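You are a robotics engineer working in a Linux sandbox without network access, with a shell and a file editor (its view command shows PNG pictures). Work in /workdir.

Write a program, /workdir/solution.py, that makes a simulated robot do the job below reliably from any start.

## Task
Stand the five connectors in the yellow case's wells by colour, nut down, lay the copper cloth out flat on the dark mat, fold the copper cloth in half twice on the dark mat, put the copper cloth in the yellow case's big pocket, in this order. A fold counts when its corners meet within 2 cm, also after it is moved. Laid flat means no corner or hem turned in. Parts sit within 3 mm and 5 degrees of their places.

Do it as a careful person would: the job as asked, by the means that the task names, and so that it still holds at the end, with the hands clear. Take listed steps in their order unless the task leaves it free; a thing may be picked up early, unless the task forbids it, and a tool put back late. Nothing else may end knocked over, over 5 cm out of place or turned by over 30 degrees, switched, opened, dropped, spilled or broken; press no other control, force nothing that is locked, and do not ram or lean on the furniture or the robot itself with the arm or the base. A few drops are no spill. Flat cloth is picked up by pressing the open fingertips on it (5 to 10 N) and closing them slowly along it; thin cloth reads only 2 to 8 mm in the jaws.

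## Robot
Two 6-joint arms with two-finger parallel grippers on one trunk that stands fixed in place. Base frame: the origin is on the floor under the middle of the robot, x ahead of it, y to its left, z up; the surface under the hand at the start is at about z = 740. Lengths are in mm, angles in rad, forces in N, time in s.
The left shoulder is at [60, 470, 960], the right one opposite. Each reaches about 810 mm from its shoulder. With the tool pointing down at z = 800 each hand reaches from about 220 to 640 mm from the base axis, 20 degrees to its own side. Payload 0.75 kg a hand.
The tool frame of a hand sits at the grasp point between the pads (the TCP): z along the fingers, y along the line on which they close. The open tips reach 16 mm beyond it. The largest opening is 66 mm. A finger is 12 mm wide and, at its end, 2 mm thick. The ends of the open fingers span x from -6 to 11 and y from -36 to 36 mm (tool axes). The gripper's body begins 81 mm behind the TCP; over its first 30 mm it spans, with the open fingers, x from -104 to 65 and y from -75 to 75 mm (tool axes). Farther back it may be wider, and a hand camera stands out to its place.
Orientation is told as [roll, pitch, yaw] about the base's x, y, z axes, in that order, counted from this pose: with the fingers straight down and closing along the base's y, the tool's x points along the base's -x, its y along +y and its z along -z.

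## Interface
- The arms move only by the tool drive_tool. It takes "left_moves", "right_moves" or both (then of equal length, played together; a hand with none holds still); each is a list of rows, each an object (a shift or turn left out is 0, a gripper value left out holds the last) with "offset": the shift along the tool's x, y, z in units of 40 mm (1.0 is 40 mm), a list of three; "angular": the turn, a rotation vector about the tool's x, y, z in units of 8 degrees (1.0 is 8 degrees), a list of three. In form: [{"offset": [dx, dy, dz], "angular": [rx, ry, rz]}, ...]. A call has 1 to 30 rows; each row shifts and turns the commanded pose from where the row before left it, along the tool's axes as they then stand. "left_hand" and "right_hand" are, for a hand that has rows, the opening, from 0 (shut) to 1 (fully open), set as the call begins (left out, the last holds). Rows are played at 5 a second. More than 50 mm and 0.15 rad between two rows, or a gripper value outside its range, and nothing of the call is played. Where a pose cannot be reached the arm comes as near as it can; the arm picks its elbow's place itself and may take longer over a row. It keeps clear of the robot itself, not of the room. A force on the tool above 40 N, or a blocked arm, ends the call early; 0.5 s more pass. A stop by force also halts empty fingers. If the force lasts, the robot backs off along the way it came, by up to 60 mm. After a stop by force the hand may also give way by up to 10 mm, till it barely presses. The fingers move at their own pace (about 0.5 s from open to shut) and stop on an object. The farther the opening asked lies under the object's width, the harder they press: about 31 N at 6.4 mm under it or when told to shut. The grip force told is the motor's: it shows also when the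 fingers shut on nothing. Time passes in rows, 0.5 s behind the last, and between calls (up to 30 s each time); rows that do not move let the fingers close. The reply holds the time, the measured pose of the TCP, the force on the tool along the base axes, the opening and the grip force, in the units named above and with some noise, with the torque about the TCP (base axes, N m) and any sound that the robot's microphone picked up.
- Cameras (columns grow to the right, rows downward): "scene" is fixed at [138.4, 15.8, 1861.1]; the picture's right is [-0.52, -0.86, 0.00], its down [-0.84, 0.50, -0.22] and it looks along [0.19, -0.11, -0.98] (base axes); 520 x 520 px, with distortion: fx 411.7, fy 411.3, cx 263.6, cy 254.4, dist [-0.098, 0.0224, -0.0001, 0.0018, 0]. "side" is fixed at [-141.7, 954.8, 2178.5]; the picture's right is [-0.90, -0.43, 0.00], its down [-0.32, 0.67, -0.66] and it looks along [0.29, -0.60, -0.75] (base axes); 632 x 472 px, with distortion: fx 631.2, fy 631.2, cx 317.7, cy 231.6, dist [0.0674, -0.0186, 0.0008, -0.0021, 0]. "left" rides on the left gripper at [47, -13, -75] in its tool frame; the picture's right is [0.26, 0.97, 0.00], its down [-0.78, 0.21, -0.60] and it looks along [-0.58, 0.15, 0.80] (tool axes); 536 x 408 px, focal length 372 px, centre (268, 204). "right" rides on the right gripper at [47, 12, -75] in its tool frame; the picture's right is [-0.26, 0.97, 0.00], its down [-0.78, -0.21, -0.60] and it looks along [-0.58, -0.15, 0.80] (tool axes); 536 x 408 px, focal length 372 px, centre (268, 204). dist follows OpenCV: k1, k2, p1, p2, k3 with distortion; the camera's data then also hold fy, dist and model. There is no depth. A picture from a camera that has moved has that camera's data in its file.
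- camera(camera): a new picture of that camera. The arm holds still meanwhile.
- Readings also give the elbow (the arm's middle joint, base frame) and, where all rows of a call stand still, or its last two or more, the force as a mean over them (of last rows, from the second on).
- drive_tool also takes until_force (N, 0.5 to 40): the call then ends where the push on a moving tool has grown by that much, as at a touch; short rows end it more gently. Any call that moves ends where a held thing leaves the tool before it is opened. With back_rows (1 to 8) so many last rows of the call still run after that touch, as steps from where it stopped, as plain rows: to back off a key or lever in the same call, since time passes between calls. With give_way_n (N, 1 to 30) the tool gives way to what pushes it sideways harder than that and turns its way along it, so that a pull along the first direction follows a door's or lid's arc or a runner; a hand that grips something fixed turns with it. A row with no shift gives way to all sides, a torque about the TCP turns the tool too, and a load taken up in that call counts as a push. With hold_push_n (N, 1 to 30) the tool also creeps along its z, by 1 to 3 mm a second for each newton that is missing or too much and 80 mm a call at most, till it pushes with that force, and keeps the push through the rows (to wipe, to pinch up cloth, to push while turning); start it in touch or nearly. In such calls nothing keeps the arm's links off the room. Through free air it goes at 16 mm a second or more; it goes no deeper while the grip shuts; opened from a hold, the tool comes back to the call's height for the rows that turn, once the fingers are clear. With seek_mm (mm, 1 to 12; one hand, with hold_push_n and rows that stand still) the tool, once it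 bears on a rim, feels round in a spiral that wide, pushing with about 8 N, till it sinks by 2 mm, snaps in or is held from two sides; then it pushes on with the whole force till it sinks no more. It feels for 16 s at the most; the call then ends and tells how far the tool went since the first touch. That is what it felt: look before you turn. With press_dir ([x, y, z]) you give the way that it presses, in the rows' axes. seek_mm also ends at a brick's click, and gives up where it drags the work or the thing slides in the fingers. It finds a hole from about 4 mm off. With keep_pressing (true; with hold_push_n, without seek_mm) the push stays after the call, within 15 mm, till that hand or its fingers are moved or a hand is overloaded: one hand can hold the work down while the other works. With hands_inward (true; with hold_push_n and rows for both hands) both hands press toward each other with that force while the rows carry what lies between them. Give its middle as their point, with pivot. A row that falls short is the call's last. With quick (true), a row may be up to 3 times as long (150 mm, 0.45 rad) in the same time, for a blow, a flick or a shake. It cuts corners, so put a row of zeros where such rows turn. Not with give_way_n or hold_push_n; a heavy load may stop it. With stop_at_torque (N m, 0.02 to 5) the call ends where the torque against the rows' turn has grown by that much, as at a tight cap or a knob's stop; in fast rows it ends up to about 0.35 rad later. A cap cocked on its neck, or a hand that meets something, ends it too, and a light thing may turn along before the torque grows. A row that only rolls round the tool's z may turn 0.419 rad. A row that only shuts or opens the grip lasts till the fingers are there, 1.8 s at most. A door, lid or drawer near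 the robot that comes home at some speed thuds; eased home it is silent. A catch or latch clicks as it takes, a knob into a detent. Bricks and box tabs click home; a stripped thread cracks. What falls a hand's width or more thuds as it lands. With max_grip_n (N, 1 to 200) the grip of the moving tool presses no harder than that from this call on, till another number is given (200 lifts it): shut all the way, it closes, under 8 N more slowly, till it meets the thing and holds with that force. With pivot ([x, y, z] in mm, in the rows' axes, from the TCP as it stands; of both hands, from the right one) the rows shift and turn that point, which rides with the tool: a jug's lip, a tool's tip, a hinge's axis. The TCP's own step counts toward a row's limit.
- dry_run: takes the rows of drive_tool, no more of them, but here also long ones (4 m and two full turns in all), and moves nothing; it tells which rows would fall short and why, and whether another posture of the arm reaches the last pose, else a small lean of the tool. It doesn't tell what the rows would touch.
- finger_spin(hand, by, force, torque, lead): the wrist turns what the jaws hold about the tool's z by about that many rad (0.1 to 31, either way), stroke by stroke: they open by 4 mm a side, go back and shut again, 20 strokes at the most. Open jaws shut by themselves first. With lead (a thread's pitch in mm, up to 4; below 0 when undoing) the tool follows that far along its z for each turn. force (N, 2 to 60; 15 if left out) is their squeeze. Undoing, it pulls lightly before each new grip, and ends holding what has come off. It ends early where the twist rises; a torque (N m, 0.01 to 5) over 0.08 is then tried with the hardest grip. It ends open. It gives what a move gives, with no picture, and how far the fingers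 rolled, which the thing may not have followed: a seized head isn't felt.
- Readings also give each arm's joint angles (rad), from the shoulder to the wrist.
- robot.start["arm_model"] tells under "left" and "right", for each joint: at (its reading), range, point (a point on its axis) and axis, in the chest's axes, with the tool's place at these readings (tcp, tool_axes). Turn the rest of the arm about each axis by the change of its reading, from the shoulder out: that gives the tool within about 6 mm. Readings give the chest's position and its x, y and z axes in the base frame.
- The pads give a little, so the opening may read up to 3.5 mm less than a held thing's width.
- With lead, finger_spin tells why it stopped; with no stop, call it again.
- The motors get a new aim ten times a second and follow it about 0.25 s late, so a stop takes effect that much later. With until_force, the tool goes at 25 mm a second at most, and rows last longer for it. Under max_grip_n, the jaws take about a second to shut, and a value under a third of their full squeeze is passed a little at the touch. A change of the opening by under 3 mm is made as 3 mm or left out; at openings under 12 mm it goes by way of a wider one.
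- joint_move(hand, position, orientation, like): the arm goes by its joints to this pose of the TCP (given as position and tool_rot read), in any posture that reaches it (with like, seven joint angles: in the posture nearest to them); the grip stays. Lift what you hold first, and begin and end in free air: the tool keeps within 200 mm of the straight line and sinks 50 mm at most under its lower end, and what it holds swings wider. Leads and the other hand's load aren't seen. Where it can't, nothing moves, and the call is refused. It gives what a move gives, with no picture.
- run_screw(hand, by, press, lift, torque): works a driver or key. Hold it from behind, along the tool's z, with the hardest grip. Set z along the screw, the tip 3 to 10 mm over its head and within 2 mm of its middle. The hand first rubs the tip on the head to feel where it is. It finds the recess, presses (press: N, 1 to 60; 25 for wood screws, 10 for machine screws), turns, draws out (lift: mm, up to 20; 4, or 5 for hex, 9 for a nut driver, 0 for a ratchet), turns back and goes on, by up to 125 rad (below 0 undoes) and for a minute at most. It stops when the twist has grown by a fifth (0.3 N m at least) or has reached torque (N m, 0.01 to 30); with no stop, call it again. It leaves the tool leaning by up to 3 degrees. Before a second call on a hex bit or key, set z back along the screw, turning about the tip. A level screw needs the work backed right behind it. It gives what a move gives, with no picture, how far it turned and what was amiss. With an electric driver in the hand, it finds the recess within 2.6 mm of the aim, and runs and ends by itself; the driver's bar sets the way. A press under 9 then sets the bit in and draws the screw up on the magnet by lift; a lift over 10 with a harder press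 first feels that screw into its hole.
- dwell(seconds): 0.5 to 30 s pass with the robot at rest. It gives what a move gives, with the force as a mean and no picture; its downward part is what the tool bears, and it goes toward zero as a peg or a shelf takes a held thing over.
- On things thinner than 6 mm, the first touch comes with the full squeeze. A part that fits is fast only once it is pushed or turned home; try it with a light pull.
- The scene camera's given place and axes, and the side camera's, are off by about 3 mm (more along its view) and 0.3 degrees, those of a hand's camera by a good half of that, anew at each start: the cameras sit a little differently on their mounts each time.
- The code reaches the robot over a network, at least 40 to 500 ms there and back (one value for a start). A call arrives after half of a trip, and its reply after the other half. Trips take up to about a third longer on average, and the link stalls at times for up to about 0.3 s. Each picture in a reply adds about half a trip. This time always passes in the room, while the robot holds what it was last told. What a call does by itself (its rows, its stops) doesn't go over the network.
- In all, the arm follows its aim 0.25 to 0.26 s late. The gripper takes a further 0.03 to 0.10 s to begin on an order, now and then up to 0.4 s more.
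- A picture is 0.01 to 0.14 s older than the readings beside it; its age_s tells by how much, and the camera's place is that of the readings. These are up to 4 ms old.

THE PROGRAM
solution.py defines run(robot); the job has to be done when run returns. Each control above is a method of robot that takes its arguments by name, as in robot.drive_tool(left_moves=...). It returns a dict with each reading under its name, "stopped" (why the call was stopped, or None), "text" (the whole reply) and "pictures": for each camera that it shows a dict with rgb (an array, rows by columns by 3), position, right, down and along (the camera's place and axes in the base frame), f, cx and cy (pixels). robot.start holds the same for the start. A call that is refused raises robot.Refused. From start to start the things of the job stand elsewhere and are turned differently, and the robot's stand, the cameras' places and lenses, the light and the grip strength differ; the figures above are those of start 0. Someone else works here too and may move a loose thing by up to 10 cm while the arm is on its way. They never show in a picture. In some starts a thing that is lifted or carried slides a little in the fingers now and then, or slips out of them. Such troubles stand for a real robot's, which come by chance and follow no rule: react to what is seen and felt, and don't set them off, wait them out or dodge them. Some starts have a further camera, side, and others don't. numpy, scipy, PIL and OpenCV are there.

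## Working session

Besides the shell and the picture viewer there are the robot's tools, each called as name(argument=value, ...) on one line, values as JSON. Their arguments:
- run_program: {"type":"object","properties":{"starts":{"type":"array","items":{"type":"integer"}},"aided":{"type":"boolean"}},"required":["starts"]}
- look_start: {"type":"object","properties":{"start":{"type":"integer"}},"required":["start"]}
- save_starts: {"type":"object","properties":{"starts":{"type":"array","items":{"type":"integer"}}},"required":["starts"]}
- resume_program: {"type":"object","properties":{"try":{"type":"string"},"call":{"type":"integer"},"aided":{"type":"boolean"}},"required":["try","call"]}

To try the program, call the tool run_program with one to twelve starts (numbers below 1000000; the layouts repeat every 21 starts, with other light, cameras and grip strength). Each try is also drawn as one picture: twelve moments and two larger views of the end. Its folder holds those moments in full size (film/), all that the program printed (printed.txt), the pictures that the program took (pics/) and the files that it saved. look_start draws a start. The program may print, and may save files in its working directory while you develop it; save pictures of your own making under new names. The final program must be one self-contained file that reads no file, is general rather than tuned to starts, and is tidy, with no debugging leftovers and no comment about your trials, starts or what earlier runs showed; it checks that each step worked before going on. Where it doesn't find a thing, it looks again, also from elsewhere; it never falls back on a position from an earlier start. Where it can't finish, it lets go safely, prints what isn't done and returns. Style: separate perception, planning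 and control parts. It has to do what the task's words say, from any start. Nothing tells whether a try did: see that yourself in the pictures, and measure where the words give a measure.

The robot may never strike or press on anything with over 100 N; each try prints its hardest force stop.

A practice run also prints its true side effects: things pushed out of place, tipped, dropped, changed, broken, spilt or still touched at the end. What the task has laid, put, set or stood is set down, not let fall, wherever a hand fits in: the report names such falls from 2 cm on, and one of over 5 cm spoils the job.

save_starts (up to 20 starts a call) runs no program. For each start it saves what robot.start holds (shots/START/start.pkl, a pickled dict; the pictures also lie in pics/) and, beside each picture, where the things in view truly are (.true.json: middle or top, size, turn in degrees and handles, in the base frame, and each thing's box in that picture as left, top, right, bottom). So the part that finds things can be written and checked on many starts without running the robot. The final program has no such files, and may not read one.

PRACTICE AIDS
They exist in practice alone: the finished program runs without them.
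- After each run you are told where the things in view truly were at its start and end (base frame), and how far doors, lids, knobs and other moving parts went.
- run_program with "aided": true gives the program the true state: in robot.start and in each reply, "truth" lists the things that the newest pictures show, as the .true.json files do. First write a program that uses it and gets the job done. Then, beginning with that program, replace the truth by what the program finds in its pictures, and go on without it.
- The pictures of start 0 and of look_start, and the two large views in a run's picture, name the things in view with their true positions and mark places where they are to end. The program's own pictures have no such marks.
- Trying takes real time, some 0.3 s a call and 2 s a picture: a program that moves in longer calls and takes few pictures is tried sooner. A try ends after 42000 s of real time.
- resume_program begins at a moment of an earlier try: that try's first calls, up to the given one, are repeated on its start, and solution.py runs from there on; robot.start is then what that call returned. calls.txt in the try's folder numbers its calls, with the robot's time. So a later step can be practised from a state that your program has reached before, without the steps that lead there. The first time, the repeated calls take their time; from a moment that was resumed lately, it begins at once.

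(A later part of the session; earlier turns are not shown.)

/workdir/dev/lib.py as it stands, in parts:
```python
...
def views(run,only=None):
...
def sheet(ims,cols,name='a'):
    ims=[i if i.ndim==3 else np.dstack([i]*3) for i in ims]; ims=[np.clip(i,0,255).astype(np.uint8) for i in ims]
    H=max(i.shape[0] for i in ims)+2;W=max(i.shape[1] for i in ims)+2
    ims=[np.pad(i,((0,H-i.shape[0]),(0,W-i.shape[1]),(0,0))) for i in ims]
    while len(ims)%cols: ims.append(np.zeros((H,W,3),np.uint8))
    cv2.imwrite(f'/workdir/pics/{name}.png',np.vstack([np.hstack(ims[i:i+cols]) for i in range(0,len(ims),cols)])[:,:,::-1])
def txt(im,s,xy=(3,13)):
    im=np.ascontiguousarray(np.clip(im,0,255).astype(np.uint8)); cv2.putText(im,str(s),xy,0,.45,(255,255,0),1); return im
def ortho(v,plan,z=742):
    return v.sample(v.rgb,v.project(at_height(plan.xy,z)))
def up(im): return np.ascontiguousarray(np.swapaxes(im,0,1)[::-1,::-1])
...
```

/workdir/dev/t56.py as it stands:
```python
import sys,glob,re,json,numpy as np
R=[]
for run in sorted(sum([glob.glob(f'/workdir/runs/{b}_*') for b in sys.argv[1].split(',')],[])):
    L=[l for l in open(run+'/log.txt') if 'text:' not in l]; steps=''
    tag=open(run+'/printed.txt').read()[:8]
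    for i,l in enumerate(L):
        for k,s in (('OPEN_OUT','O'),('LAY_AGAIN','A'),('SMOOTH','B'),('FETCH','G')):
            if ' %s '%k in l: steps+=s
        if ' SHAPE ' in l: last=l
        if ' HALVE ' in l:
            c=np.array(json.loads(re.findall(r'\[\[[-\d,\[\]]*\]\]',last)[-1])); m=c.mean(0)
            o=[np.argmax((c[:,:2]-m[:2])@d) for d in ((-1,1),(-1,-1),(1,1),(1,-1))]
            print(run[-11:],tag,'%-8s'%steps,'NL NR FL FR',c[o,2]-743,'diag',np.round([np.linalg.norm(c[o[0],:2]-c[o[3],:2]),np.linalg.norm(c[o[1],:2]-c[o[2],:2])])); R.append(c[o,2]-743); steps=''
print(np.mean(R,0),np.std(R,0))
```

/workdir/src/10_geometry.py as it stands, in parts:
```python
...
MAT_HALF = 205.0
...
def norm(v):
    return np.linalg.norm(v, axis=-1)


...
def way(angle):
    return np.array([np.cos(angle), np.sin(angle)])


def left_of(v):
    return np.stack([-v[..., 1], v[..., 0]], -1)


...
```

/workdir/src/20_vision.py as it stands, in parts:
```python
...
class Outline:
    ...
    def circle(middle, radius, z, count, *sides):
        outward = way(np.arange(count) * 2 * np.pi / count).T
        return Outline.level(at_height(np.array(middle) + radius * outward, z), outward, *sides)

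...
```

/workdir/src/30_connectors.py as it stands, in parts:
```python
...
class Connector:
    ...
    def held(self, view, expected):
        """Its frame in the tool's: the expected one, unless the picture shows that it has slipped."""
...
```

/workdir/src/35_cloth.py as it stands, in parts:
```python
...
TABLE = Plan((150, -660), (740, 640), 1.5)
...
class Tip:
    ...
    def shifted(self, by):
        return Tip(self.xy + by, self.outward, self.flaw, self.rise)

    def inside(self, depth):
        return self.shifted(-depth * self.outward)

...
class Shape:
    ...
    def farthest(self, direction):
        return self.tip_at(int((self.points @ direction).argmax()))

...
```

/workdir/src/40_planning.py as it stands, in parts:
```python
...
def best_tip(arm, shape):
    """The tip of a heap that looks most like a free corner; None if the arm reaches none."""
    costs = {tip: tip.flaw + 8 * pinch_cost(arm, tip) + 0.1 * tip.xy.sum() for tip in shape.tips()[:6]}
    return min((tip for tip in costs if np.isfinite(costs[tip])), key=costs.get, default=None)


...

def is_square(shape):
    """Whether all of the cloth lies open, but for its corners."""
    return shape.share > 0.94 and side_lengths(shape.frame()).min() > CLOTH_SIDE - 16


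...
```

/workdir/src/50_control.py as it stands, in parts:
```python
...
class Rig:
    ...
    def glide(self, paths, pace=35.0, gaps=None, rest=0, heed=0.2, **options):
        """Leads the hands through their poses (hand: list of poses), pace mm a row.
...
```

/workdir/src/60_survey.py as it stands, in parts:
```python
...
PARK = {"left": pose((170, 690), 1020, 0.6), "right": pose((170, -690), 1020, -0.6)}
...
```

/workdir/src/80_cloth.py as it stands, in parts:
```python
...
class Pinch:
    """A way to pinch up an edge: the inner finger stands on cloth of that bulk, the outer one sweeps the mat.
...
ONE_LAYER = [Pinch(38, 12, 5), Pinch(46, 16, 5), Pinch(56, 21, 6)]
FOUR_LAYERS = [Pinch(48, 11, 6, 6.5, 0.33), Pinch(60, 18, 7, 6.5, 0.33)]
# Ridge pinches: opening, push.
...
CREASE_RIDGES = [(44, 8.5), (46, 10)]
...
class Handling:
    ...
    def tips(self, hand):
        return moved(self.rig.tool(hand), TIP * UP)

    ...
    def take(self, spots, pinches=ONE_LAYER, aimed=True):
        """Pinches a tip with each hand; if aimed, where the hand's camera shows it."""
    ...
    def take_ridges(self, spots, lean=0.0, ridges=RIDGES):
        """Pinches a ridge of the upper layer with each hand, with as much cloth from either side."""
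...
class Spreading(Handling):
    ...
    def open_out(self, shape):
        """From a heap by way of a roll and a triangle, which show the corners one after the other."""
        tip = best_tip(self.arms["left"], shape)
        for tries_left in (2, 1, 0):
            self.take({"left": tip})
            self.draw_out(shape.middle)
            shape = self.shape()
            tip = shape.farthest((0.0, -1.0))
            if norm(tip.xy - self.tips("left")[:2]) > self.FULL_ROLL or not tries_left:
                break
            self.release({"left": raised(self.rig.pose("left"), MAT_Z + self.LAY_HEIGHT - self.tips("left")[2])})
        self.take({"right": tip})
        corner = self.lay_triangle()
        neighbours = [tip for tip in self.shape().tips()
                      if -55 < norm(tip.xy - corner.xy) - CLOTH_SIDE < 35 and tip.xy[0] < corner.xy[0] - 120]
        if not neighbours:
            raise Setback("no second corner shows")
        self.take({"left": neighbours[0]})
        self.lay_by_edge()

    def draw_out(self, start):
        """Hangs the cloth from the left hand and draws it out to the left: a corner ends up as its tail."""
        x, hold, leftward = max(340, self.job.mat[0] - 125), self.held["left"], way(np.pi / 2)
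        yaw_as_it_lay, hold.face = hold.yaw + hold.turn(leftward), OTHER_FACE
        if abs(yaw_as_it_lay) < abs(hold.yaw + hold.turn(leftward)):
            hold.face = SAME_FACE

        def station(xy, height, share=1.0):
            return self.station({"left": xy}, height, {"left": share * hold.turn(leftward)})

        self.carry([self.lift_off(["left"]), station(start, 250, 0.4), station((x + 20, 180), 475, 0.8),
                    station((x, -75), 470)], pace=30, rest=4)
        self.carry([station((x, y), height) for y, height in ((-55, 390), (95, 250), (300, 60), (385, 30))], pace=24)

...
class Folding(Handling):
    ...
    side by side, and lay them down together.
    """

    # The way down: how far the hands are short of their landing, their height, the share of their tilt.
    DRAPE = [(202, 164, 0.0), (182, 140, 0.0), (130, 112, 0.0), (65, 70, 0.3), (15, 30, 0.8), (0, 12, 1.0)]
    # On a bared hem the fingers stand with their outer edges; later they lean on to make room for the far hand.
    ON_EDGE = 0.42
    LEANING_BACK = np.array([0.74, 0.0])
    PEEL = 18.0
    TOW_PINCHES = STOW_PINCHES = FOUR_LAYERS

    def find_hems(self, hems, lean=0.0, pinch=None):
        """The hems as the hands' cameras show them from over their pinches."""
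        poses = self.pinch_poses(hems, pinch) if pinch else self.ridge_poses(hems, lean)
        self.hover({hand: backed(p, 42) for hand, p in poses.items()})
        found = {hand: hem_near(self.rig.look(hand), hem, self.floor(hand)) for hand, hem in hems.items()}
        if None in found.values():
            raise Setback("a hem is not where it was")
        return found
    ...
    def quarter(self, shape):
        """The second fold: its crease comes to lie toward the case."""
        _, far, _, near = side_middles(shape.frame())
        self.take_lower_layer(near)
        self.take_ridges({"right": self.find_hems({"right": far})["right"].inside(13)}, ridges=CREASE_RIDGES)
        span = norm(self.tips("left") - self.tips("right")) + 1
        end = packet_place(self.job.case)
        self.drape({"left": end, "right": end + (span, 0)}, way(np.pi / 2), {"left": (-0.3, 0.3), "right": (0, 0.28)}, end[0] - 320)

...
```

```bash
cd /workdir/dev; python3 t56.py 058,059,060 | cut -c1-150; sed -n 1,274p ../src/10_geometry.py
```

```text
058_start60 p10 h56: OA       NL NR FL FR [ 0 15  0  5] diag [433. 455.]
058_start61 p10 h56: OO       NL NR FL FR [1 5 0 2] diag [462. 436.]
058_start62 p10 h56: O        NL NR FL FR [1 0 1 0] diag [459. 435.]
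058_start63 p10 h36: OAAA     NL NR FL FR [ 0 11  0  0] diag [429. 452.]
058_start64 p14 h56: OA       NL NR FL FR [0 1 0 0] diag [435. 447.]
058_start64 p14 h56: A        NL NR FL FR [9 0 3 7] diag [445. 459.]
058_start65 p14 h56: OA       NL NR FL FR [ 7 13  0  0] diag [442. 451.]
058_start66 p14 h36: OAOAA    NL NR FL FR [1 0 0 1] diag [458. 432.]
058_start67 p14 h36: OA       NL NR FL FR [ 9 11  0 14] diag [433. 448.]
058_start68 p10 h36: O        NL NR FL FR [0 8 3 0] diag [433. 430.]
058_start69 p10 h36: OA       NL NR FL FR [ 4 13 15  0] diag [449. 441.]
058_start70 p14 h56: OA       NL NR FL FR [ 0  1 12  0] diag [455. 449.]
059_start72 p21 h26: O        NL NR FL FR [7 0 5 7] diag [441. 455.]
059_start73 p21 h44: OO       NL NR FL FR [ 2 11 16  7] diag [445. 446.]
059_start74 p16 h44: OBAB     NL NR FL FR [ 0 15  0  0] diag [446. 447.]
059_start75 p21 h26: OOGO     NL NR FL FR [0 8 4 5] diag [452. 443.]
059_start76 p16 h26: OAA      NL NR FL FR [ 1  0  3 12] diag [449. 458.]
059_start77 p21 h44: O        NL NR FL FR [7 4 0 0] diag [443. 460.]
059_start77 p21 h44: GOA      NL NR FL FR [13  9  0  0] diag [454. 436.]
059_start79 p21 h26: O        NL NR FL FR [ 0 12  9  8] diag [438. 455.]
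059_start80 p21 h44: O        NL NR FL FR [4 0 3 0] diag [453. 450.]
059_start80 p21 h44: GOO      NL NR FL FR [ 0 10  0  5] diag [455. 457.]
059_start81 p21 h44: OO       NL NR FL FR [ 0 10  0  0] diag [453. 443.]
059_start82 p21 h26: OABAB    NL NR FL FR [15  0  0  0] diag [453. 451.]
059_start83 p16 h44: O        NL NR FL FR [0 9 2 9] diag [436. 457.]
060_start84 b33/17:  O        NL NR FL FR [0 6 0 0] diag [440. 463.]
060_start85 b26/17:  O        NL NR FL FR [ 8  3  5 12] diag [433. 458.]
060_start86 b26/17:  OB       NL NR FL FR [ 0  0  4 25] diag [427. 447.]
060_start87 b33/24:  OA       NL NR FL FR [ 6  0  0 10] diag [453. 453.]
060_start89 b33/17:  OAA      NL NR FL FR [0 2 2 0] diag [444. 459.]
060_start90 b26/17:  O        NL NR FL FR [9 8 3 0] diag [446. 456.]
060_start92 b33/17:  O        NL NR FL FR [11  9  5  6] diag [443. 459.]
060_start93 b26/24:  O        NL NR FL FR [7 0 1 0] diag [445. 458.]
060_start94 b33/24:  OB       NL NR FL FR [6 4 2 0] diag [437. 455.]
060_start95 b26/24:  O        NL NR FL FR [6 6 0 3] diag [441. 459.]
[3.82857143 5.82857143 2.8        3.94285714] [4.31929699 5.02840909 4.13210427 5.55976802]
"""Packs a range test kit: five connectors into their wells, then the copper cloth,
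spread out and folded twice on the mat, into the big pocket.

Parts: geometry, perception, planning, control, and the job that ties them together.
Lengths are in mm, angles in rad. A pose is [x, y, z, yaw, lean_x, lean_y]: the place of
the TCP, the heading of the hand, and the way and angle by which the fingers lean.
"""
import itertools

import cv2
import numpy as np
from scipy import ndimage
from scipy.optimize import least_squares
from scipy.spatial.transform import Rotation

# ======================================================================================
# Geometry
# ======================================================================================

HANDS = ("left", "right")
UP = np.array([0.0, 0.0, 1.0])
FINGERS_DOWN = np.diag([-1.0, 1.0, -1.0])
TIP = 16.0
FINGER_HALF = 6.0
FULL_GAP = 66.0
DEG = np.pi / 180

TABLE_Z = 740.0
MAT_Z = 742.0
MAT_HALF = 205.0
CASE_HALF = np.array([145.0, 113.0])
CASE_RIM_Z = 774.0
POCKET_MIDDLE = np.array([30.5, 0.0])
POCKET_HALF = np.array([111.5, 110.0])
POCKET_Z = 744.0
RING_Z = 772.7
RING_OUTER = 17.5
RING_INNER = 12.3
WELL_FLOOR_Z = 750.0
CLOTH_SIDE = 320.0
WELLS = {"green": (-113.1, -87.05), "white": (-113.1, -43.95), "blue": (-113.1, 3.1),
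         "orange": (-113.1, 44.15), "red": (-113.1, 85.15)}
SQUARE = np.array([[-1.0, -1.0], [1.0, -1.0], [1.0, 1.0], [-1.0, 1.0]])


def norm(v):
    return np.linalg.norm(v, axis=-1)


def unit(v):
    v = np.asarray(v, float)
    return v / np.maximum(norm(v), 1e-9)[..., None]


def wrap(angle, period=2 * np.pi):
    return (angle + period / 2) % period - period / 2


def heading(v):
    return np.arctan2(v[1], v[0])


def way(angle):
    return np.array([np.cos(angle), np.sin(angle)])


def left_of(v):
    return np.stack([-v[..., 1], v[..., 0]], -1)


def turned(v, angle):
    return np.cos(angle) * v + np.sin(angle) * left_of(v)


def at_height(xy, z):
    xy = np.asarray(xy, float)[..., :2]
    return np.concatenate([xy, np.broadcast_to(z, xy.shape[:-1])[..., None]], -1)


def placed(place, points):
    """Points of a thing that stands at place = [x, y, yaw], in the base frame."""
    c, s = way(place[2])
    out = np.array(points, float)
    out[..., :2] = out[..., :2] @ np.array([[c, s], [-s, c]]) + place[:2]
    return out


def unplaced(place, points):
    c, s = way(place[2])
    return (np.asarray(points, float)[..., :2] - place[:2]) @ np.array([[c, -s], [s, c]])


def turn(rotvec):
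    return cv2.Rodrigues(np.asarray(rotvec, float))[0]


def rotvec_of(matrix):
    return Rotation.from_matrix(matrix).as_rotvec()


def frame(rotation, origin):
    out = np.eye(4)
    out[:3, :3], out[:3, 3] = rotation, origin
    return out


def twist(x):
    return frame(turn(x[:3]), x[3:6])


def twist_of(transform):
    return np.r_[rotvec_of(transform[:3, :3]), transform[:3, 3]]


def steps_through(frames):
    """The twists that lead from each frame to the next."""
    return [twist_of(np.linalg.inv(a) @ b) for a, b in zip(frames, frames[1:])]


def moved(transform, points):
    return np.asarray(points, float) @ transform[:3, :3].T + transform[:3, 3]


def pose(xy, z, yaw=0.0, lean=(0.0, 0.0)):
    return np.array([xy[0], xy[1], z, yaw, lean[0], lean[1]], float)


def raised(p, dz):
    return p + np.array([0, 0, dz, 0, 0, 0])


def frame_of(p):
    return frame(turn([p[5], -p[4], 0.0]) @ turn(p[3] * UP) @ FINGERS_DOWN, p[:3])


def pose_of(transform, near_yaw):
    fingers = transform[:3, 2]
    lean = unit(fingers[:2]) * np.arccos(np.clip(-fingers[2], -1, 1))
    upright = turn([-lean[1], lean[0], 0.0]) @ transform[:3, :3]
    yaw = near_yaw + wrap(heading(-upright[:2, 0]) - near_yaw)
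    return pose(transform[:2, 3], transform[2, 3], yaw, lean)


def backed(p, distance):
    """The pose drawn back along its fingers."""
    return np.r_[p[:3] - distance * frame_of(p)[:3, 2], p[3:]]


def withdrawn(p, distance):
    """The pose drawn back along its pads, as steeply as they allow."""
    closing = frame_of(p)[:3, 1]
    return np.r_[p[:3] + distance * unit(UP - closing[2] * closing), p[3:]]


def by_tips(p):
    """The pose that puts the fingertips, not the TCP, at the place of p."""
    return backed(p, TIP)


def support_z(xy, mat, case):
    """The height of what a small thing would rest on there."""
    on_case = unplaced(case, xy)
    if (np.abs(on_case - POCKET_MIDDLE) < POCKET_HALF).all():
        return POCKET_Z
    if (np.abs(on_case) < CASE_HALF).all():
        return RING_Z
    return MAT_Z if (np.abs(unplaced(mat, xy)) < MAT_HALF).all() else TABLE_Z


def most_lean_ahead(tips, yaw):
    """How far the fingers may lean along x there before the gripper nears the robot's plate."""
    return (tips[0] - 244 - 13 * abs(np.sin(yaw)) + 0.6 * max(0.0, tips[2] - 765)) / 103


class Setback(Exception):
    """A step did not work out; the job looks again and decides how to go on."""


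class Arm:
    """Kinematics of one arm, and the errors by which it differs from its readings.

    errors: six joint offsets, a shift of the shoulder, a twist of the camera on its mount.
    """

    JOINTS = [0, 1, 3, 4, 5, 6]
    ERROR_SPREAD = np.array([0.03, 0.02, 0.02, 0.06, 0.04, 0.06, 8, 8, 6,
                             0.004, 0.004, 0.004, 2, 2, 2])

    def __init__(self, model, chest):
        def pick(key):
            return np.array(model[key], float)[self.JOINTS]

        self.zero, self.limits = pick("at"), pick("range")
        self.axes, self.points = unit(pick("axis")), pick("point") + chest
        axes = Rotation.from_matrix(np.array(model["tool_axes"]).T).as_matrix()
        self.tool = frame(axes, np.array(model["tcp"]) + chest)
        self.shoulder = self.points[1]
        self.hand_length = norm(self.points[4] - self.tool[:3, 3])
        self.span = norm(self.points[2] - self.points[1]) + norm(self.points[4] - self.points[2])
        self.roll_sign = np.sign(self.axes[5] @ self.tool[:3, 2])
        self.errors = np.zeros(15)

    def chain(self, q):
        """Tool frame at the joint angles q, and the joints' axes and points there."""
        rotation, shift = np.eye(3), np.zeros(3)
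        axes, points = np.empty((6, 3)), np.empty((6, 3))
        for j in range(6):
            axes[j], points[j] = rotation @ self.axes[j], rotation @ self.points[j] + shift
            rotation = rotation @ turn(self.axes[j] * (q[j] - self.zero[j]))
            shift = points[j] - rotation @ self.points[j]
        return frame(rotation, shift) @ self.tool, axes, points

    def correction(self, q, errors=None):
        """Takes a frame on the hand from where it is read to where it truly is."""
        errors = self.errors if errors is None else errors
        out = self.chain(q + errors[:6])[0] @ np.linalg.inv(self.chain(q)[0])
        out[:3, 3] += errors[6:9]
        return out

    def true_camera(self, q, read_frame, errors=None):
        errors = self.errors if errors is None else errors
        return self.correction(q, errors) @ read_frame @ twist(errors[9:])

    def bearing(self, xy):
        return heading(np.asarray(xy)[:2] - self.shoulder[:2])

    def joints_for(self, p, margin=0.06):
        """Joint readings at which the tool truly has the pose p; None if out of reach."""
        goal = frame_of(p)
        goal[:3, 3] -= self.errors[6:9]
        wrist = goal[:3, 3] - self.hand_length * goal[:3, 2]
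        if norm(wrist - self.shoulder) > self.span - 40 * margin - 1:
            return None
        bearing = self.bearing(wrist)
        q = np.array([bearing * self.axes[0, 2], 0.1, 1.7, 0.0, 1.2,
                      wrap(bearing - p[3]) * self.roll_sign])
        for _ in range(40):
            now, axes, points = self.chain(q)
            miss = np.r_[(goal[:3, 3] - now[:3, 3]) / 300, rotvec_of(goal[:3, :3] @ now[:3, :3].T)]
            if norm(miss) < 2e-4:
                q = q - self.errors[:6]
                inside = (q > self.limits[:, 0] + margin) & (q < self.limits[:, 1] - margin)
                return q if inside.all() and q[4] > 0.12 else None
            jacobian = np.vstack([np.cross(axes, now[:3, 3] - points).T / 300, axes.T])
            step = np.linalg.solve(jacobian.T @ jacobian + 1e-5 * np.eye(6), jacobian.T @ miss)
            q = q + step * min(1.0, 0.5 / np.abs(step).max())
        return None

    def slack(self, p):
        """How much farther the arm could stretch in that pose."""
        return self.span - norm(moved(frame_of(p), -self.hand_length * UP) - self.errors[6:9] - self.shoulder)

    def takes(self, p):
        """Whether the arm has the pose with room to spare, off the robot's own plate and with the wrist bent."""
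        tips = moved(frame_of(p), TIP * UP)
        if self.slack(p) < 14 or p[4] > most_lean_ahead(tips, p[3]) + 1e-6:
            return False
        q = self.joints_for(p)
        return q is not None and q[4] > 0.22 and abs(q[3]) < 1.5

    def reaching(self, xy, z, yaw, lean=(0.0, 0.0)):
        """A pose with the fingertips there, as near to that yaw and lean as the arm allows."""
        bearing = self.bearing(xy)
        for turn_share, lean_share in itertools.product((1.0, 0.8, 0.5, 0.0), np.linspace(1, 0, 13)):
            facing = bearing + turn_share * (yaw - bearing)
            for more in np.arange(0, 1.35, 0.03):
                leaning = lean_share * np.asarray(lean) + more * way(bearing)
                leaning[0] = min(leaning[0], most_lean_ahead(at_height(xy, z), facing))
                p = by_tips(pose(xy, z, facing, leaning))
                if self.takes(p):
                    return p
                if self.slack(p) > 60:
                    break
        raise Setback("a place is out of reach")
```

```bash
cd /workdir/runs; grep -v 'text:' 060_start84/log.txt | awk '/FETCH/{p=1} p' | cut -c1-200 | head -50; echo; grep -v 'text:' 060_start93/log.txt | awk '/FETCH/{p=1} p' | cut -c1-200 | head -14;  echo; grep -v 'text:' 060_start88/log.txt | cut -c1-180 | head -120; cat ../src/60_survey.py
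```

```text
[256] FETCH t=440 
   [267] touch 42 r miss[17,-35,117] at[442,-175] yaw 42 lean 0
   [269] gaps [0.0] at ['[433,-165,120][0,0]'] 
   [281] touch 46 r miss[20,-38,118] at[446,-178] yaw 42 lean 0
   [283] gaps [0.0] at ['[435,-163,119][1,0]'] 
   [285] SETBACK the fingers get no hold on the cloth
[289] SHAPE 0.217/0.28 true [[326,-74,743],[362,-86,748],[356,-82,747],[331,-71,743]]
[289] OPEN_OUT t=489 
  [290] stopped: stopped in row 5 (left hand): the arm was blocked (hand on the other arm); the commanded pose is now the measured one
   [290] SETBACK stopped in row 5 (left hand): the arm was blocked (hand on the other arm); the commanded pose is now the measured one
  [292] stopped: stopped in row 5 (left hand): the arm was blocked; the commanded pose is now the measured one
[293] SHAPE 0.235/0.28 true [[326,-74,743],[362,-86,748],[356,-82,747],[331,-71,743]]
[293] OPEN_OUT t=495 
   located l[1,1] rise 0
   [305] touch 38 l miss[0,-2,1] at[334,-85] yaw -115 lean 10
   [307] gaps [2.1] at ['[344,-91,6][-3,-11]'] 
   took {l:Tip([325,-72],154,f4)}
[307] DRAW_OUT t=513 [418,-130]
  [308] stopped: stopped in row 8 (left hand): the arm was blocked (hand on the other arm); the commanded pose is now the measured one
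   [308] SETBACK stopped in row 8 (left hand): the arm was blocked (hand on the other arm); the commanded pose is now the measured one
[312] SHAPE 0.331/0.32 true [[321,-75,743],[414,3,746],[423,23,747],[420,42,743]]
[312] FETCH t=525 
   [319] touch 42 r miss[0,0,0] at[449,-75] yaw 45 lean 0
   [321] gaps [2.4] at ['[451,-70,0][1,1]'] 
[330] SHAPE 0.170/0.18 true [[301,70,743],[393,77,793],[430,115,743],[392,96,743]]
[330] OPEN_OUT t=574 
   located l[-8,2] rise 16
   [343] touch 38 l miss[2,1,1] at[349,-20] yaw 21 lean 2
   [345] gaps [7.8] at ['[340,-5,4][0,1]'] 
   took {l:Tip([349,-26],-68,f14)}
[345] DRAW_OUT t=595 [367,71]
[349] SHAPE 0.287/0.3 true [[345,258,741],[377,312,764],[425,101,747],[349,101,748]]
   located l[-2,2] rise 0
   [366] touch 38 l miss[0,-1,-2] at[428,113] yaw -18 lean 2
   [368] gaps [2.4] at ['[436,131,2][1,1]'] 
   took {l:Tip([424,103],-108,f39)}

[239] FETCH t=445 
   [250] touch 42 r miss[13,-45,134] at[434,-182] yaw 43 lean 0
   [252] gaps [0.0] at ['[425,-167,133][1,-1]'] 
   [264] touch 46 r miss[22,-47,141] at[443,-184] yaw 43 lean 0
   [266] gaps [0.0] at ['[435,-166,137][1,0]'] 
   [268] SETBACK the fingers get no hold on the cloth
  [271] stopped: stopped in row 5 (left hand): the arm was blocked; the commanded pose is now the measured one
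[272] SHAPE 0.084/0.27 true [[322,-84,743],[325,-76,744],[351,-64,746],[349,-67,756]]
[272] OPEN_OUT t=490 
   located l[2,-1] rise 0
   [284] touch 38 l miss[2,-3,2] at[334,-99] yaw -109 lean 12
   [286] gaps [1.8] at ['[344,-105,6][-2,-13]'] 
   took {l:Tip([322,-86],160,f8)}
[286] DRAW_OUT t=510 [370,-119]

mat [482.65 -33.35  -0.  ] case [ 486.99 -378.47   -0.  ]
[40] SHAPE 0.229/0.24 true [[503,358,750],[448,287,741],[364,184,741],[534,336,741]]
[40] OPEN_OUT t=84 
   located l[0,4] rise 1
   [54] touch 38 l miss[-1,0,1] at[379,184] yaw -76 lean 2
   [56] gaps [1.5] at ['[396,188,0][1,0]'] 
   took {l:Tip([368,181],-165,f5)}
[56] DRAW_OUT t=109 [453,255]
[60] SHAPE 0.349/0.39 true [[253,32,608],[402,83,743],[354,384,784],[405,121,743]]
   located l[-19,5] rise 0
   [77] touch 38 l miss[-1,2,-8] at[225,71] yaw -26 lean 16
   [79] gaps [0.0] at ['[226,89,-21][-13,8]'] 
   located l[-8,2] rise 0
   [93] touch 46 l miss[-3,4,-13] at[220,74] yaw -26 lean 21
   [95] gaps [0.0] at ['[220,96,-23][-18,11]'] 
   located l[-2,12] rise 0
   [109] touch 56 l miss[-3,2,-10] at[222,94] yaw -26 lean 17
   [111] gaps [0.0] at ['[226,119,-20][-15,9]'] 
   [113] SETBACK the fingers get no hold on the cloth
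[116] SHAPE 0.340/0.36 true [[237,79,571],[370,78,743],[402,385,759],[387,116,743]]
[116] OPEN_OUT t=206 
   located l[-3,5] rise 0
   [129] touch 38 l miss[0,2,4] at[242,96] yaw -37 lean 9
   [131] gaps [1.9] at ['[247,104,1][-6,6]'] 
   took {l:Tip([239,81],-126,f6)}
[131] DRAW_OUT t=230 [325,199]
  [132] stopped: stopped in row 3 (left hand): the held thing left the tool; the commanded pose is now the measured one
   [132] SETBACK stopped in row 3 (left hand): the held thing left the tool; the commanded pose is now the measured one
[135] SHAPE 0.332/0.36 true [[236,75,566],[357,71,743],[405,376,758],[382,114,743]]
[135] FETCH t=237 
   [142] touch 42 l miss[-1,1,4] at[306,148] yaw -53 lean 0
   [144] gaps [0.0] at ['[308,149,2][0,0]'] 
   [153] touch 46 l miss[1,1,3] at[308,148] yaw -53 lean 0
   [155] gaps [1.9] at ['[311,150,2][0,0]'] 
[164] SHAPE 0.229/0.23 true [[400,141,743],[426,83,743],[454,168,743],[321,168,743]]
[164] OPEN_OUT t=309 
   located l[-3,0] rise 3
   [177] touch 38 l miss[1,1,3] at[355,57] yaw -41 lean 2
   [179] gaps [3.4] at ['[363,67,4][1,1]'] 
   took {l:Tip([346,47],-130,f14)}
[179] DRAW_OUT t=333 [364,155]
[182] SHAPE 0.256/0.32 true [[407,191,746],[401,412,745],[342,177,741],[257,81,752]]
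   located l[-8,2] rise 15
   [200] touch 38 l miss[-1,1,1] at[258,89] yaw -23 lean 2
   [202] gaps [1.5] at ['[262,102,0][1,1]'] 
   took {l:Tip([256,83],-113,f47)}
[202] DRAW_OUT t=380 [329,229]
[206] SHAPE 0.402/0.44 true [[440,159,743],[233,56,703],[383,98,743],[379,387,786]]
   located l[-18,-4] rise 0
   [223] touch 38 l miss[-1,3,-13] at[224,90] yaw -17 lean 17
   [225] gaps [0.0] at ['[223,111,-23][-16,7]'] 
   located l[1,16] rise 0
   [239] touch 46 l miss[0,1,-5] at[226,113] yaw -17 lean 14
   [241] gaps [0.0] at ['[230,136,-19][-13,5]'] 
   located l[-3,9] rise 0
   [255] touch 56 l miss[0,3,-11] at[225,132] yaw -17 lean 16
   [257] gaps [0.0] at ['[227,160,-20][-15,7]'] 
   [259] SETBACK the fingers get no hold on the cloth
[262] SHAPE 0.420/0.43 true [[440,159,743],[234,85,664],[383,98,743],[383,402,747]]
[262] OPEN_OUT t=476 
   located l[-4,4] rise 0
   [266] SETBACK the cloth is out of reach
[269] SHAPE 0.420/0.43 true [[440,159,743],[234,85,664],[383,98,743],[383,402,747]]
[269] FETCH t=489 
   [276] touch 42 l miss[0,-1,4] at[342,201] yaw -44 lean 0
   [278] gaps [2.7] at ['[340,199,0][0,0]'] 
[287] SHAPE 0.149/0.16 true [[481,106,743],[370,161,743],[409,54,743],[418,168,746]]
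[287] OPEN_OUT t=538 
   located l[-11,-15] rise 0
   [303] touch 38 l miss[0,0,7] at[298,143] yaw -81 lean 2
   [305] gaps [3.0] at ['[313,147,6][1,0]'] 
   took {l:Tip([286,142],-171,f10)}
[305] DRAW_OUT t=567 [389,133]
[308] SHAPE 0.196/0.25 true [[476,257,750],[265,275,741],[465,244,745],[303,294,741]]
   located l[1,4] rise 0
   [325] touch 38 l miss[0,1,4] at[463,258] yaw 11 lean 2
   [327] gaps [0.0] at ['[459,273,3][0,1]'] 
   located l[-2,3] rise 0
   [342] touch 46 l miss[0,1,3] at[461,265] yaw 11 lean 2
   [344] gaps [4.2] at ['[456,285,4][0,1]'] 
   took {l:Tip([463,248],-78,f8)}


# ======================================================================================
# The job
# ======================================================================================

PARK = {"left": pose((170, 690), 1020, 0.6), "right": pose((170, -690), 1020, -0.6)}
OUTLOOK = {"left": pose((260, 220), 1120, -0.4), "right": pose((260, -300), 1120, 0.2)}

# Places from which the hands look at the landmarks: offset, height, yaw, lean (degrees).
SURVEY_VIEWS = {
    "right": [("case", (-170, 0), 1030, 0, (0, 0)), ("case", (-120, 0), 880, 0, (0, 0)),
              ("case", (-100, 60), 900, -55, (0, 0)), ("case", (-60, -20), 960, 10, (-22, 0)),
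              ("case", (-110, -70), 900, 65, (0, 0)), ("mat", (-130, -200), 1000, 45, (0, 0)),
              ("mat", (-110, -60), 900, 130, (10, 15)), ("mat", (-60, -70), 940, 55, (12, 16)),
              ("mat", (60, -120), 890, -40, (20, 15))],
    "left": [("mat", (-160, 140), 1030, -40, (0, 0)), ("mat", (-100, 200), 900, 0, (0, 0)),
             ("mat", (60, 170), 870, 5, (22, -12)), ("mat", (-60, 50), 950, -80, (10, -20)),
             ("mat", (-120, -30), 890, -90, (12, -30)), ("mat", (-110, 130), 890, -140, (0, 0)),
             ("mat", (-130, 150), 880, 100, (0, 0))],
}


class Job:
    """What all steps share: the robot, and where the mat and the case are."""

    def __init__(self, robot):
        self.rig = Rig(robot)
        self.mat = self.case = None
        self.touch = np.array([2.0, 2.0])

    def park(self, *hands):
        """Takes the hands up and out of the fixed cameras' way."""
        rig = self.rig
        paths = {}
        for hand in hands:
            now = rig.pose(hand)
            if norm(now[:3] - PARK[hand][:3]) > 40:
                clear = now if now[2] > 900 else rig.arms[hand].reaching(now[:2], 890, now[3], now[4:])
                paths[hand] = [clear, PARK[hand]]
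        if paths:
            rig.glide(paths, pace=45)

    def overviews(self, free=HANDS):
        """Pictures of the bench from one place after another, with the free hands out of the way."""
        self.park(*free)
        for camera in self.rig.fixed_cameras:
            yield self.rig.look(camera)
        for hand in free:
            self.rig.glide({hand: [OUTLOOK[hand]]}, pace=45, rest=1)
            view = self.rig.look(hand)
            self.park(hand)
            yield view

    def first_seen(self, find, what, free=HANDS):
        for view in self.overviews(free):
            found = find(view)
            if found is not None:
                return found
        raise Setback(f"the {what} is not to be seen")

    def find_landmarks(self):
        """Finds the mat and the case again, in case they have been moved."""
        scene = next(self.overviews())
        for name, place in (("mat", find_mat(scene)), ("case", find_case(scene))):
            if place is not None and norm(place[:2] - getattr(self, name)[:2]) > 4:
                setattr(self, name, place)

    def learn_tone(self, camera, view):
        """Takes a camera's colour cast from its first good view of the mat."""
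        tone = None if camera in self.rig.tones else view.tone_on(self.mat)
        if tone:
            self.rig.tones[camera] = tone
            view.set_tone(tone)

    def survey(self):
        """Finds the mat and the case, and measures each arm's errors against them."""
        rig = self.rig
        self.mat = self.first_seen(find_mat, "mat")
        scene = rig.look("scene")
        self.learn_tone("scene", scene)
        self.case = self.first_seen(find_case, "case")
        survey = Survey(rig.arms, self.mat, self.case)
        survey.add("scene", scene, 0.9 * DEG)
        for hand in HANDS:
            doubt = 9 * DEG
            for landmark, offset, z, yaw, lean in SURVEY_VIEWS[hand]:
                goal = pose(getattr(survey, landmark)[:2] + offset, z, yaw * DEG, np.array(lean) * DEG)
                if rig.arms[hand].joints_for(goal) is None:
                    continue
                rig.glide({hand: [goal]}, pace=45, rest=1)
                view = rig.look(hand)
                self.learn_tone(hand, view)
                if survey.add(hand, view, doubt):
                    survey.solve()
                    doubt = 2.7 * DEG
            self.park(hand)
        self.mat, self.case, rig.scene_twist = survey.mat, survey.case, survey.scene_twist
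```

```bash
cd /workdir/dev; cat t41.py; for s in 85 86 90 92 94 93; do grep -v 'text:' ../runs/060_start$s/log.txt | grep -A2 SQUARE_UP | head -3 | cut -c1-100; done
```

```text
from lib import *
# t41.py run:call,call ... picture sheet over runs
ims=[]
for a in sys.argv[2:]:
    r,cs=a.split(':'); cs=[int(c) for c in cs.split(',')]
    r=r if '_' in r else sorted(glob.glob('/workdir/runs/*_start'+r))[-1].split('/')[-1]
    for v in views(r,lambda d:d['call'] in cs):
        ims.append(txt(cv2.resize(np.clip(v.rgb*1.4,0,255).astype(np.uint8),None,fx=.8,fy=.8,interpolation=cv2.INTER_AREA)[:330],'%s %s%d'%(r.split('start')[1],v.camera[0],v.call)))
sheet(ims,int(sys.argv[1]))
[186] SQUARE_UP t=321 
   [188] hems r[0,3] [[316,61,743],[323,68,746],[319,73,749],[330,72,757]]
   [195] touch 40 r miss[-1,1,-1] at[399,-79] yaw 0 lean 11
[200] SQUARE_UP t=382 
   [202] hems r[0,2] [[315,57,743],[327,76,744],[316,78,743],[325,64,747]]
   [209] touch 40 r miss[1,3,-1] at[401,-79] yaw 1 lean 11
[211] SQUARE_UP t=354 
   [213] hems r[0,1] [[318,74,747],[322,70,755],[310,57,743],[321,68,743]]
   [221] touch 40 r miss[0,0,-1] at[396,-80] yaw 1 lean 11
[187] SQUARE_UP t=339 
   [189] hems r[0,3] [[310,65,743],[307,74,746],[312,74,747],[320,74,760]]
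   [196] touch 48 r miss[1,1,-1] at[400,-76] yaw 1 lean 9
[202] SQUARE_UP t=353 
   [204] hems r[0,1] [[307,59,743],[312,72,743],[323,76,750],[324,72,756]]
   [211] touch 48 r miss[-3,-2,-1] at[396,-76] yaw 3 lean 9
[184] SQUARE_UP t=353 
   [186] hems r[0,0] [[303,58,743],[308,66,744],[335,73,747],[332,69,756]]
   [193] touch 40 r miss[1,3,-1] at[404,-83] yaw 2 lean 11
```

```bash
cd /workdir/dev; python3 t41.py 3 85:188 86:202 90:213 92:189 94:204 93:186
```

```text
(no output)
```

View /workdir/pics/a.png

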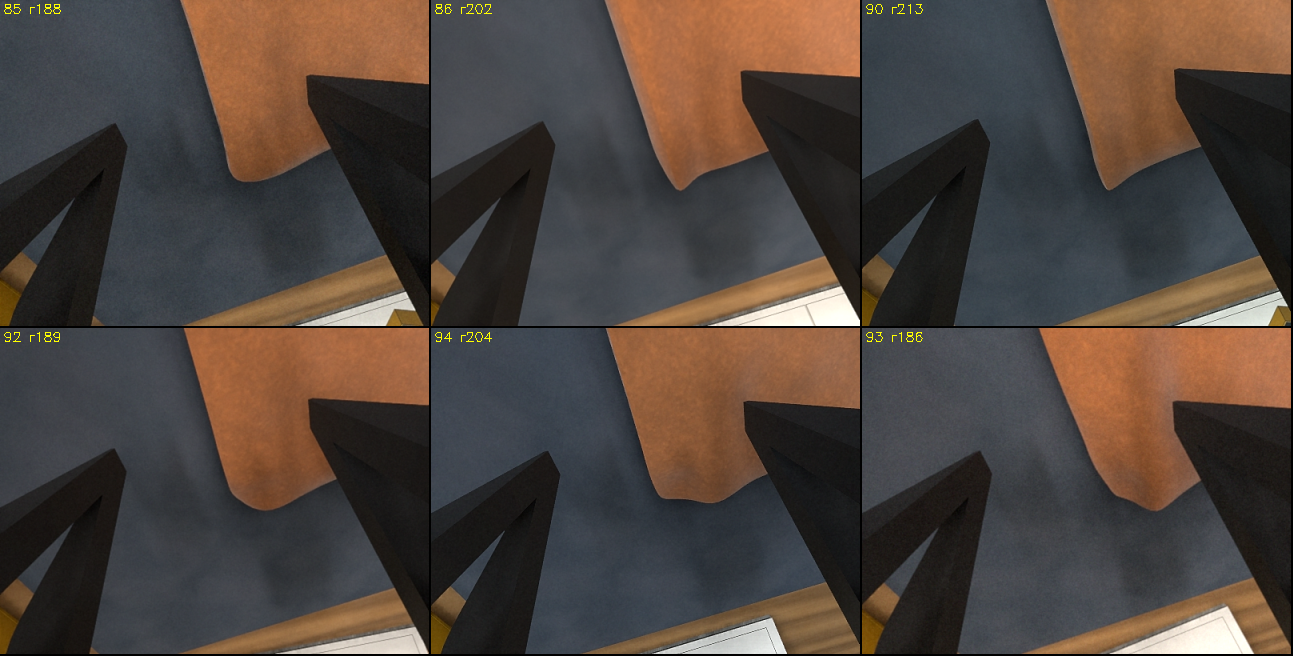

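```bash
cd /workdir/src; python3 - <<'E'
import re
p='80_cloth.py'; s=open(p).read()
s=s.replace('''        tip = best_tip(self.arms["left"], shape)
        for tries_left in (2, 1, 0):
            self.take({"left": tip})
            self.draw_out(shape.middle)
            shape = self.shape()
            tip = shape.farthest((0.0, -1.0))
            if norm(tip.xy - self.tips("left")[:2]) > self.FULL_ROLL or not tries_left:
                break
''','''        tip = best_tip(self.arms["left"], shape)
        x = max(340, self.job.mat[0] - 125)
        for tries_left in (2, 1, 0):
            if not self.held:
                self.take({"left": tip})
            self.draw_out(shape.middle, x)
            shape = self.shape()
            tip = shape.farthest((0.0, -1.0))
            if hangs_over(shape, self.job.mat):
                x += 45
                continue
            if norm(tip.xy - self.tips("left")[:2]) > self.FULL_ROLL or not tries_left:
                break
''')
s=s.replace('''    def draw_out(self, start):
        """Hangs the cloth from the left hand and draws it out to the left: a corner ends up as its tail."""
        x, hold, leftward = max(340, self.job.mat[0] - 125), self.held["left"], way(np.pi / 2)
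''','''    def draw_out(self, start, x):
        """Hangs the cloth from the left hand and draws it out to the left: a corner ends up as its tail."""
        hold, leftward = self.held["left"], way(np.pi / 2)
''')
s=s.replace('''        self.take_ridges({"right": self.find_hems({"right": far})["right"].inside(13)}, ridges=CREASE_RIDGES)
''','''        far = self.find_hems({"right": far})["right"]
        self.take_ridges({"right": far.inside(13).shifted(self.FAR_SHIFT * left_of(far.outward))}, ridges=CREASE_RIDGES)
''')
s=s.replace('''    PEEL = 18.0
''','''    PEEL = 18.0
    FAR_SHIFT = -6.0
''')
s=s.replace("FOUR_LAYERS = [Pinch(48, 11, 6, 6.5, 0.33),","FOUR_LAYERS = [Pinch(42, 4, 6, 6.5, 0.33),")
open(p,'w').write(s)
p='40_planning.py'; s=open(p).read()
s=s.replace('''def is_square(shape):''','''def hangs_over(shape, mat):
    """Whether the cloth reaches the bench's near edge, which runs just outside the mat."""
    return shape.points[:, 0].min() < mat[0] - MAT_HALF - 30


def is_square(shape):''')
open(p,'w').write(s)
p='60_survey.py'; s=open(p).read()
s=s.replace('''        if paths:
            rig.glide(paths, pace=45)
''','''        if paths and rig.glide(paths, pace=45):
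            for hand in [*paths] * 2:
                rig.glide({hand: [PARK[hand]]}, pace=30)
''')
open(p,'w').write(s)
E
cd ../dev; python3 - <<'E'
from lib import *
ims=[]
for r in ['060_start88','060_start84','060_start87']:
    vs=views(r,lambda d:d['camera']=='scene')
    for v in vs[3:6] if r.endswith('88') else vs[3:4]:
        o=np.clip(ortho(v,TABLE)*1.3,0,255).astype(np.uint8); 
        for x in range(150,400,50): cv2.circle(o,tuple(int(a) for a in (np.array([x,0])-(150,-660))/1.5),2,(255,255,0),-1)
        ims.append(txt(up(o)[:,100:700],r[-2:]+' %d'%v.call))
sheet(ims,3)
E
```

```text
(no output)
```

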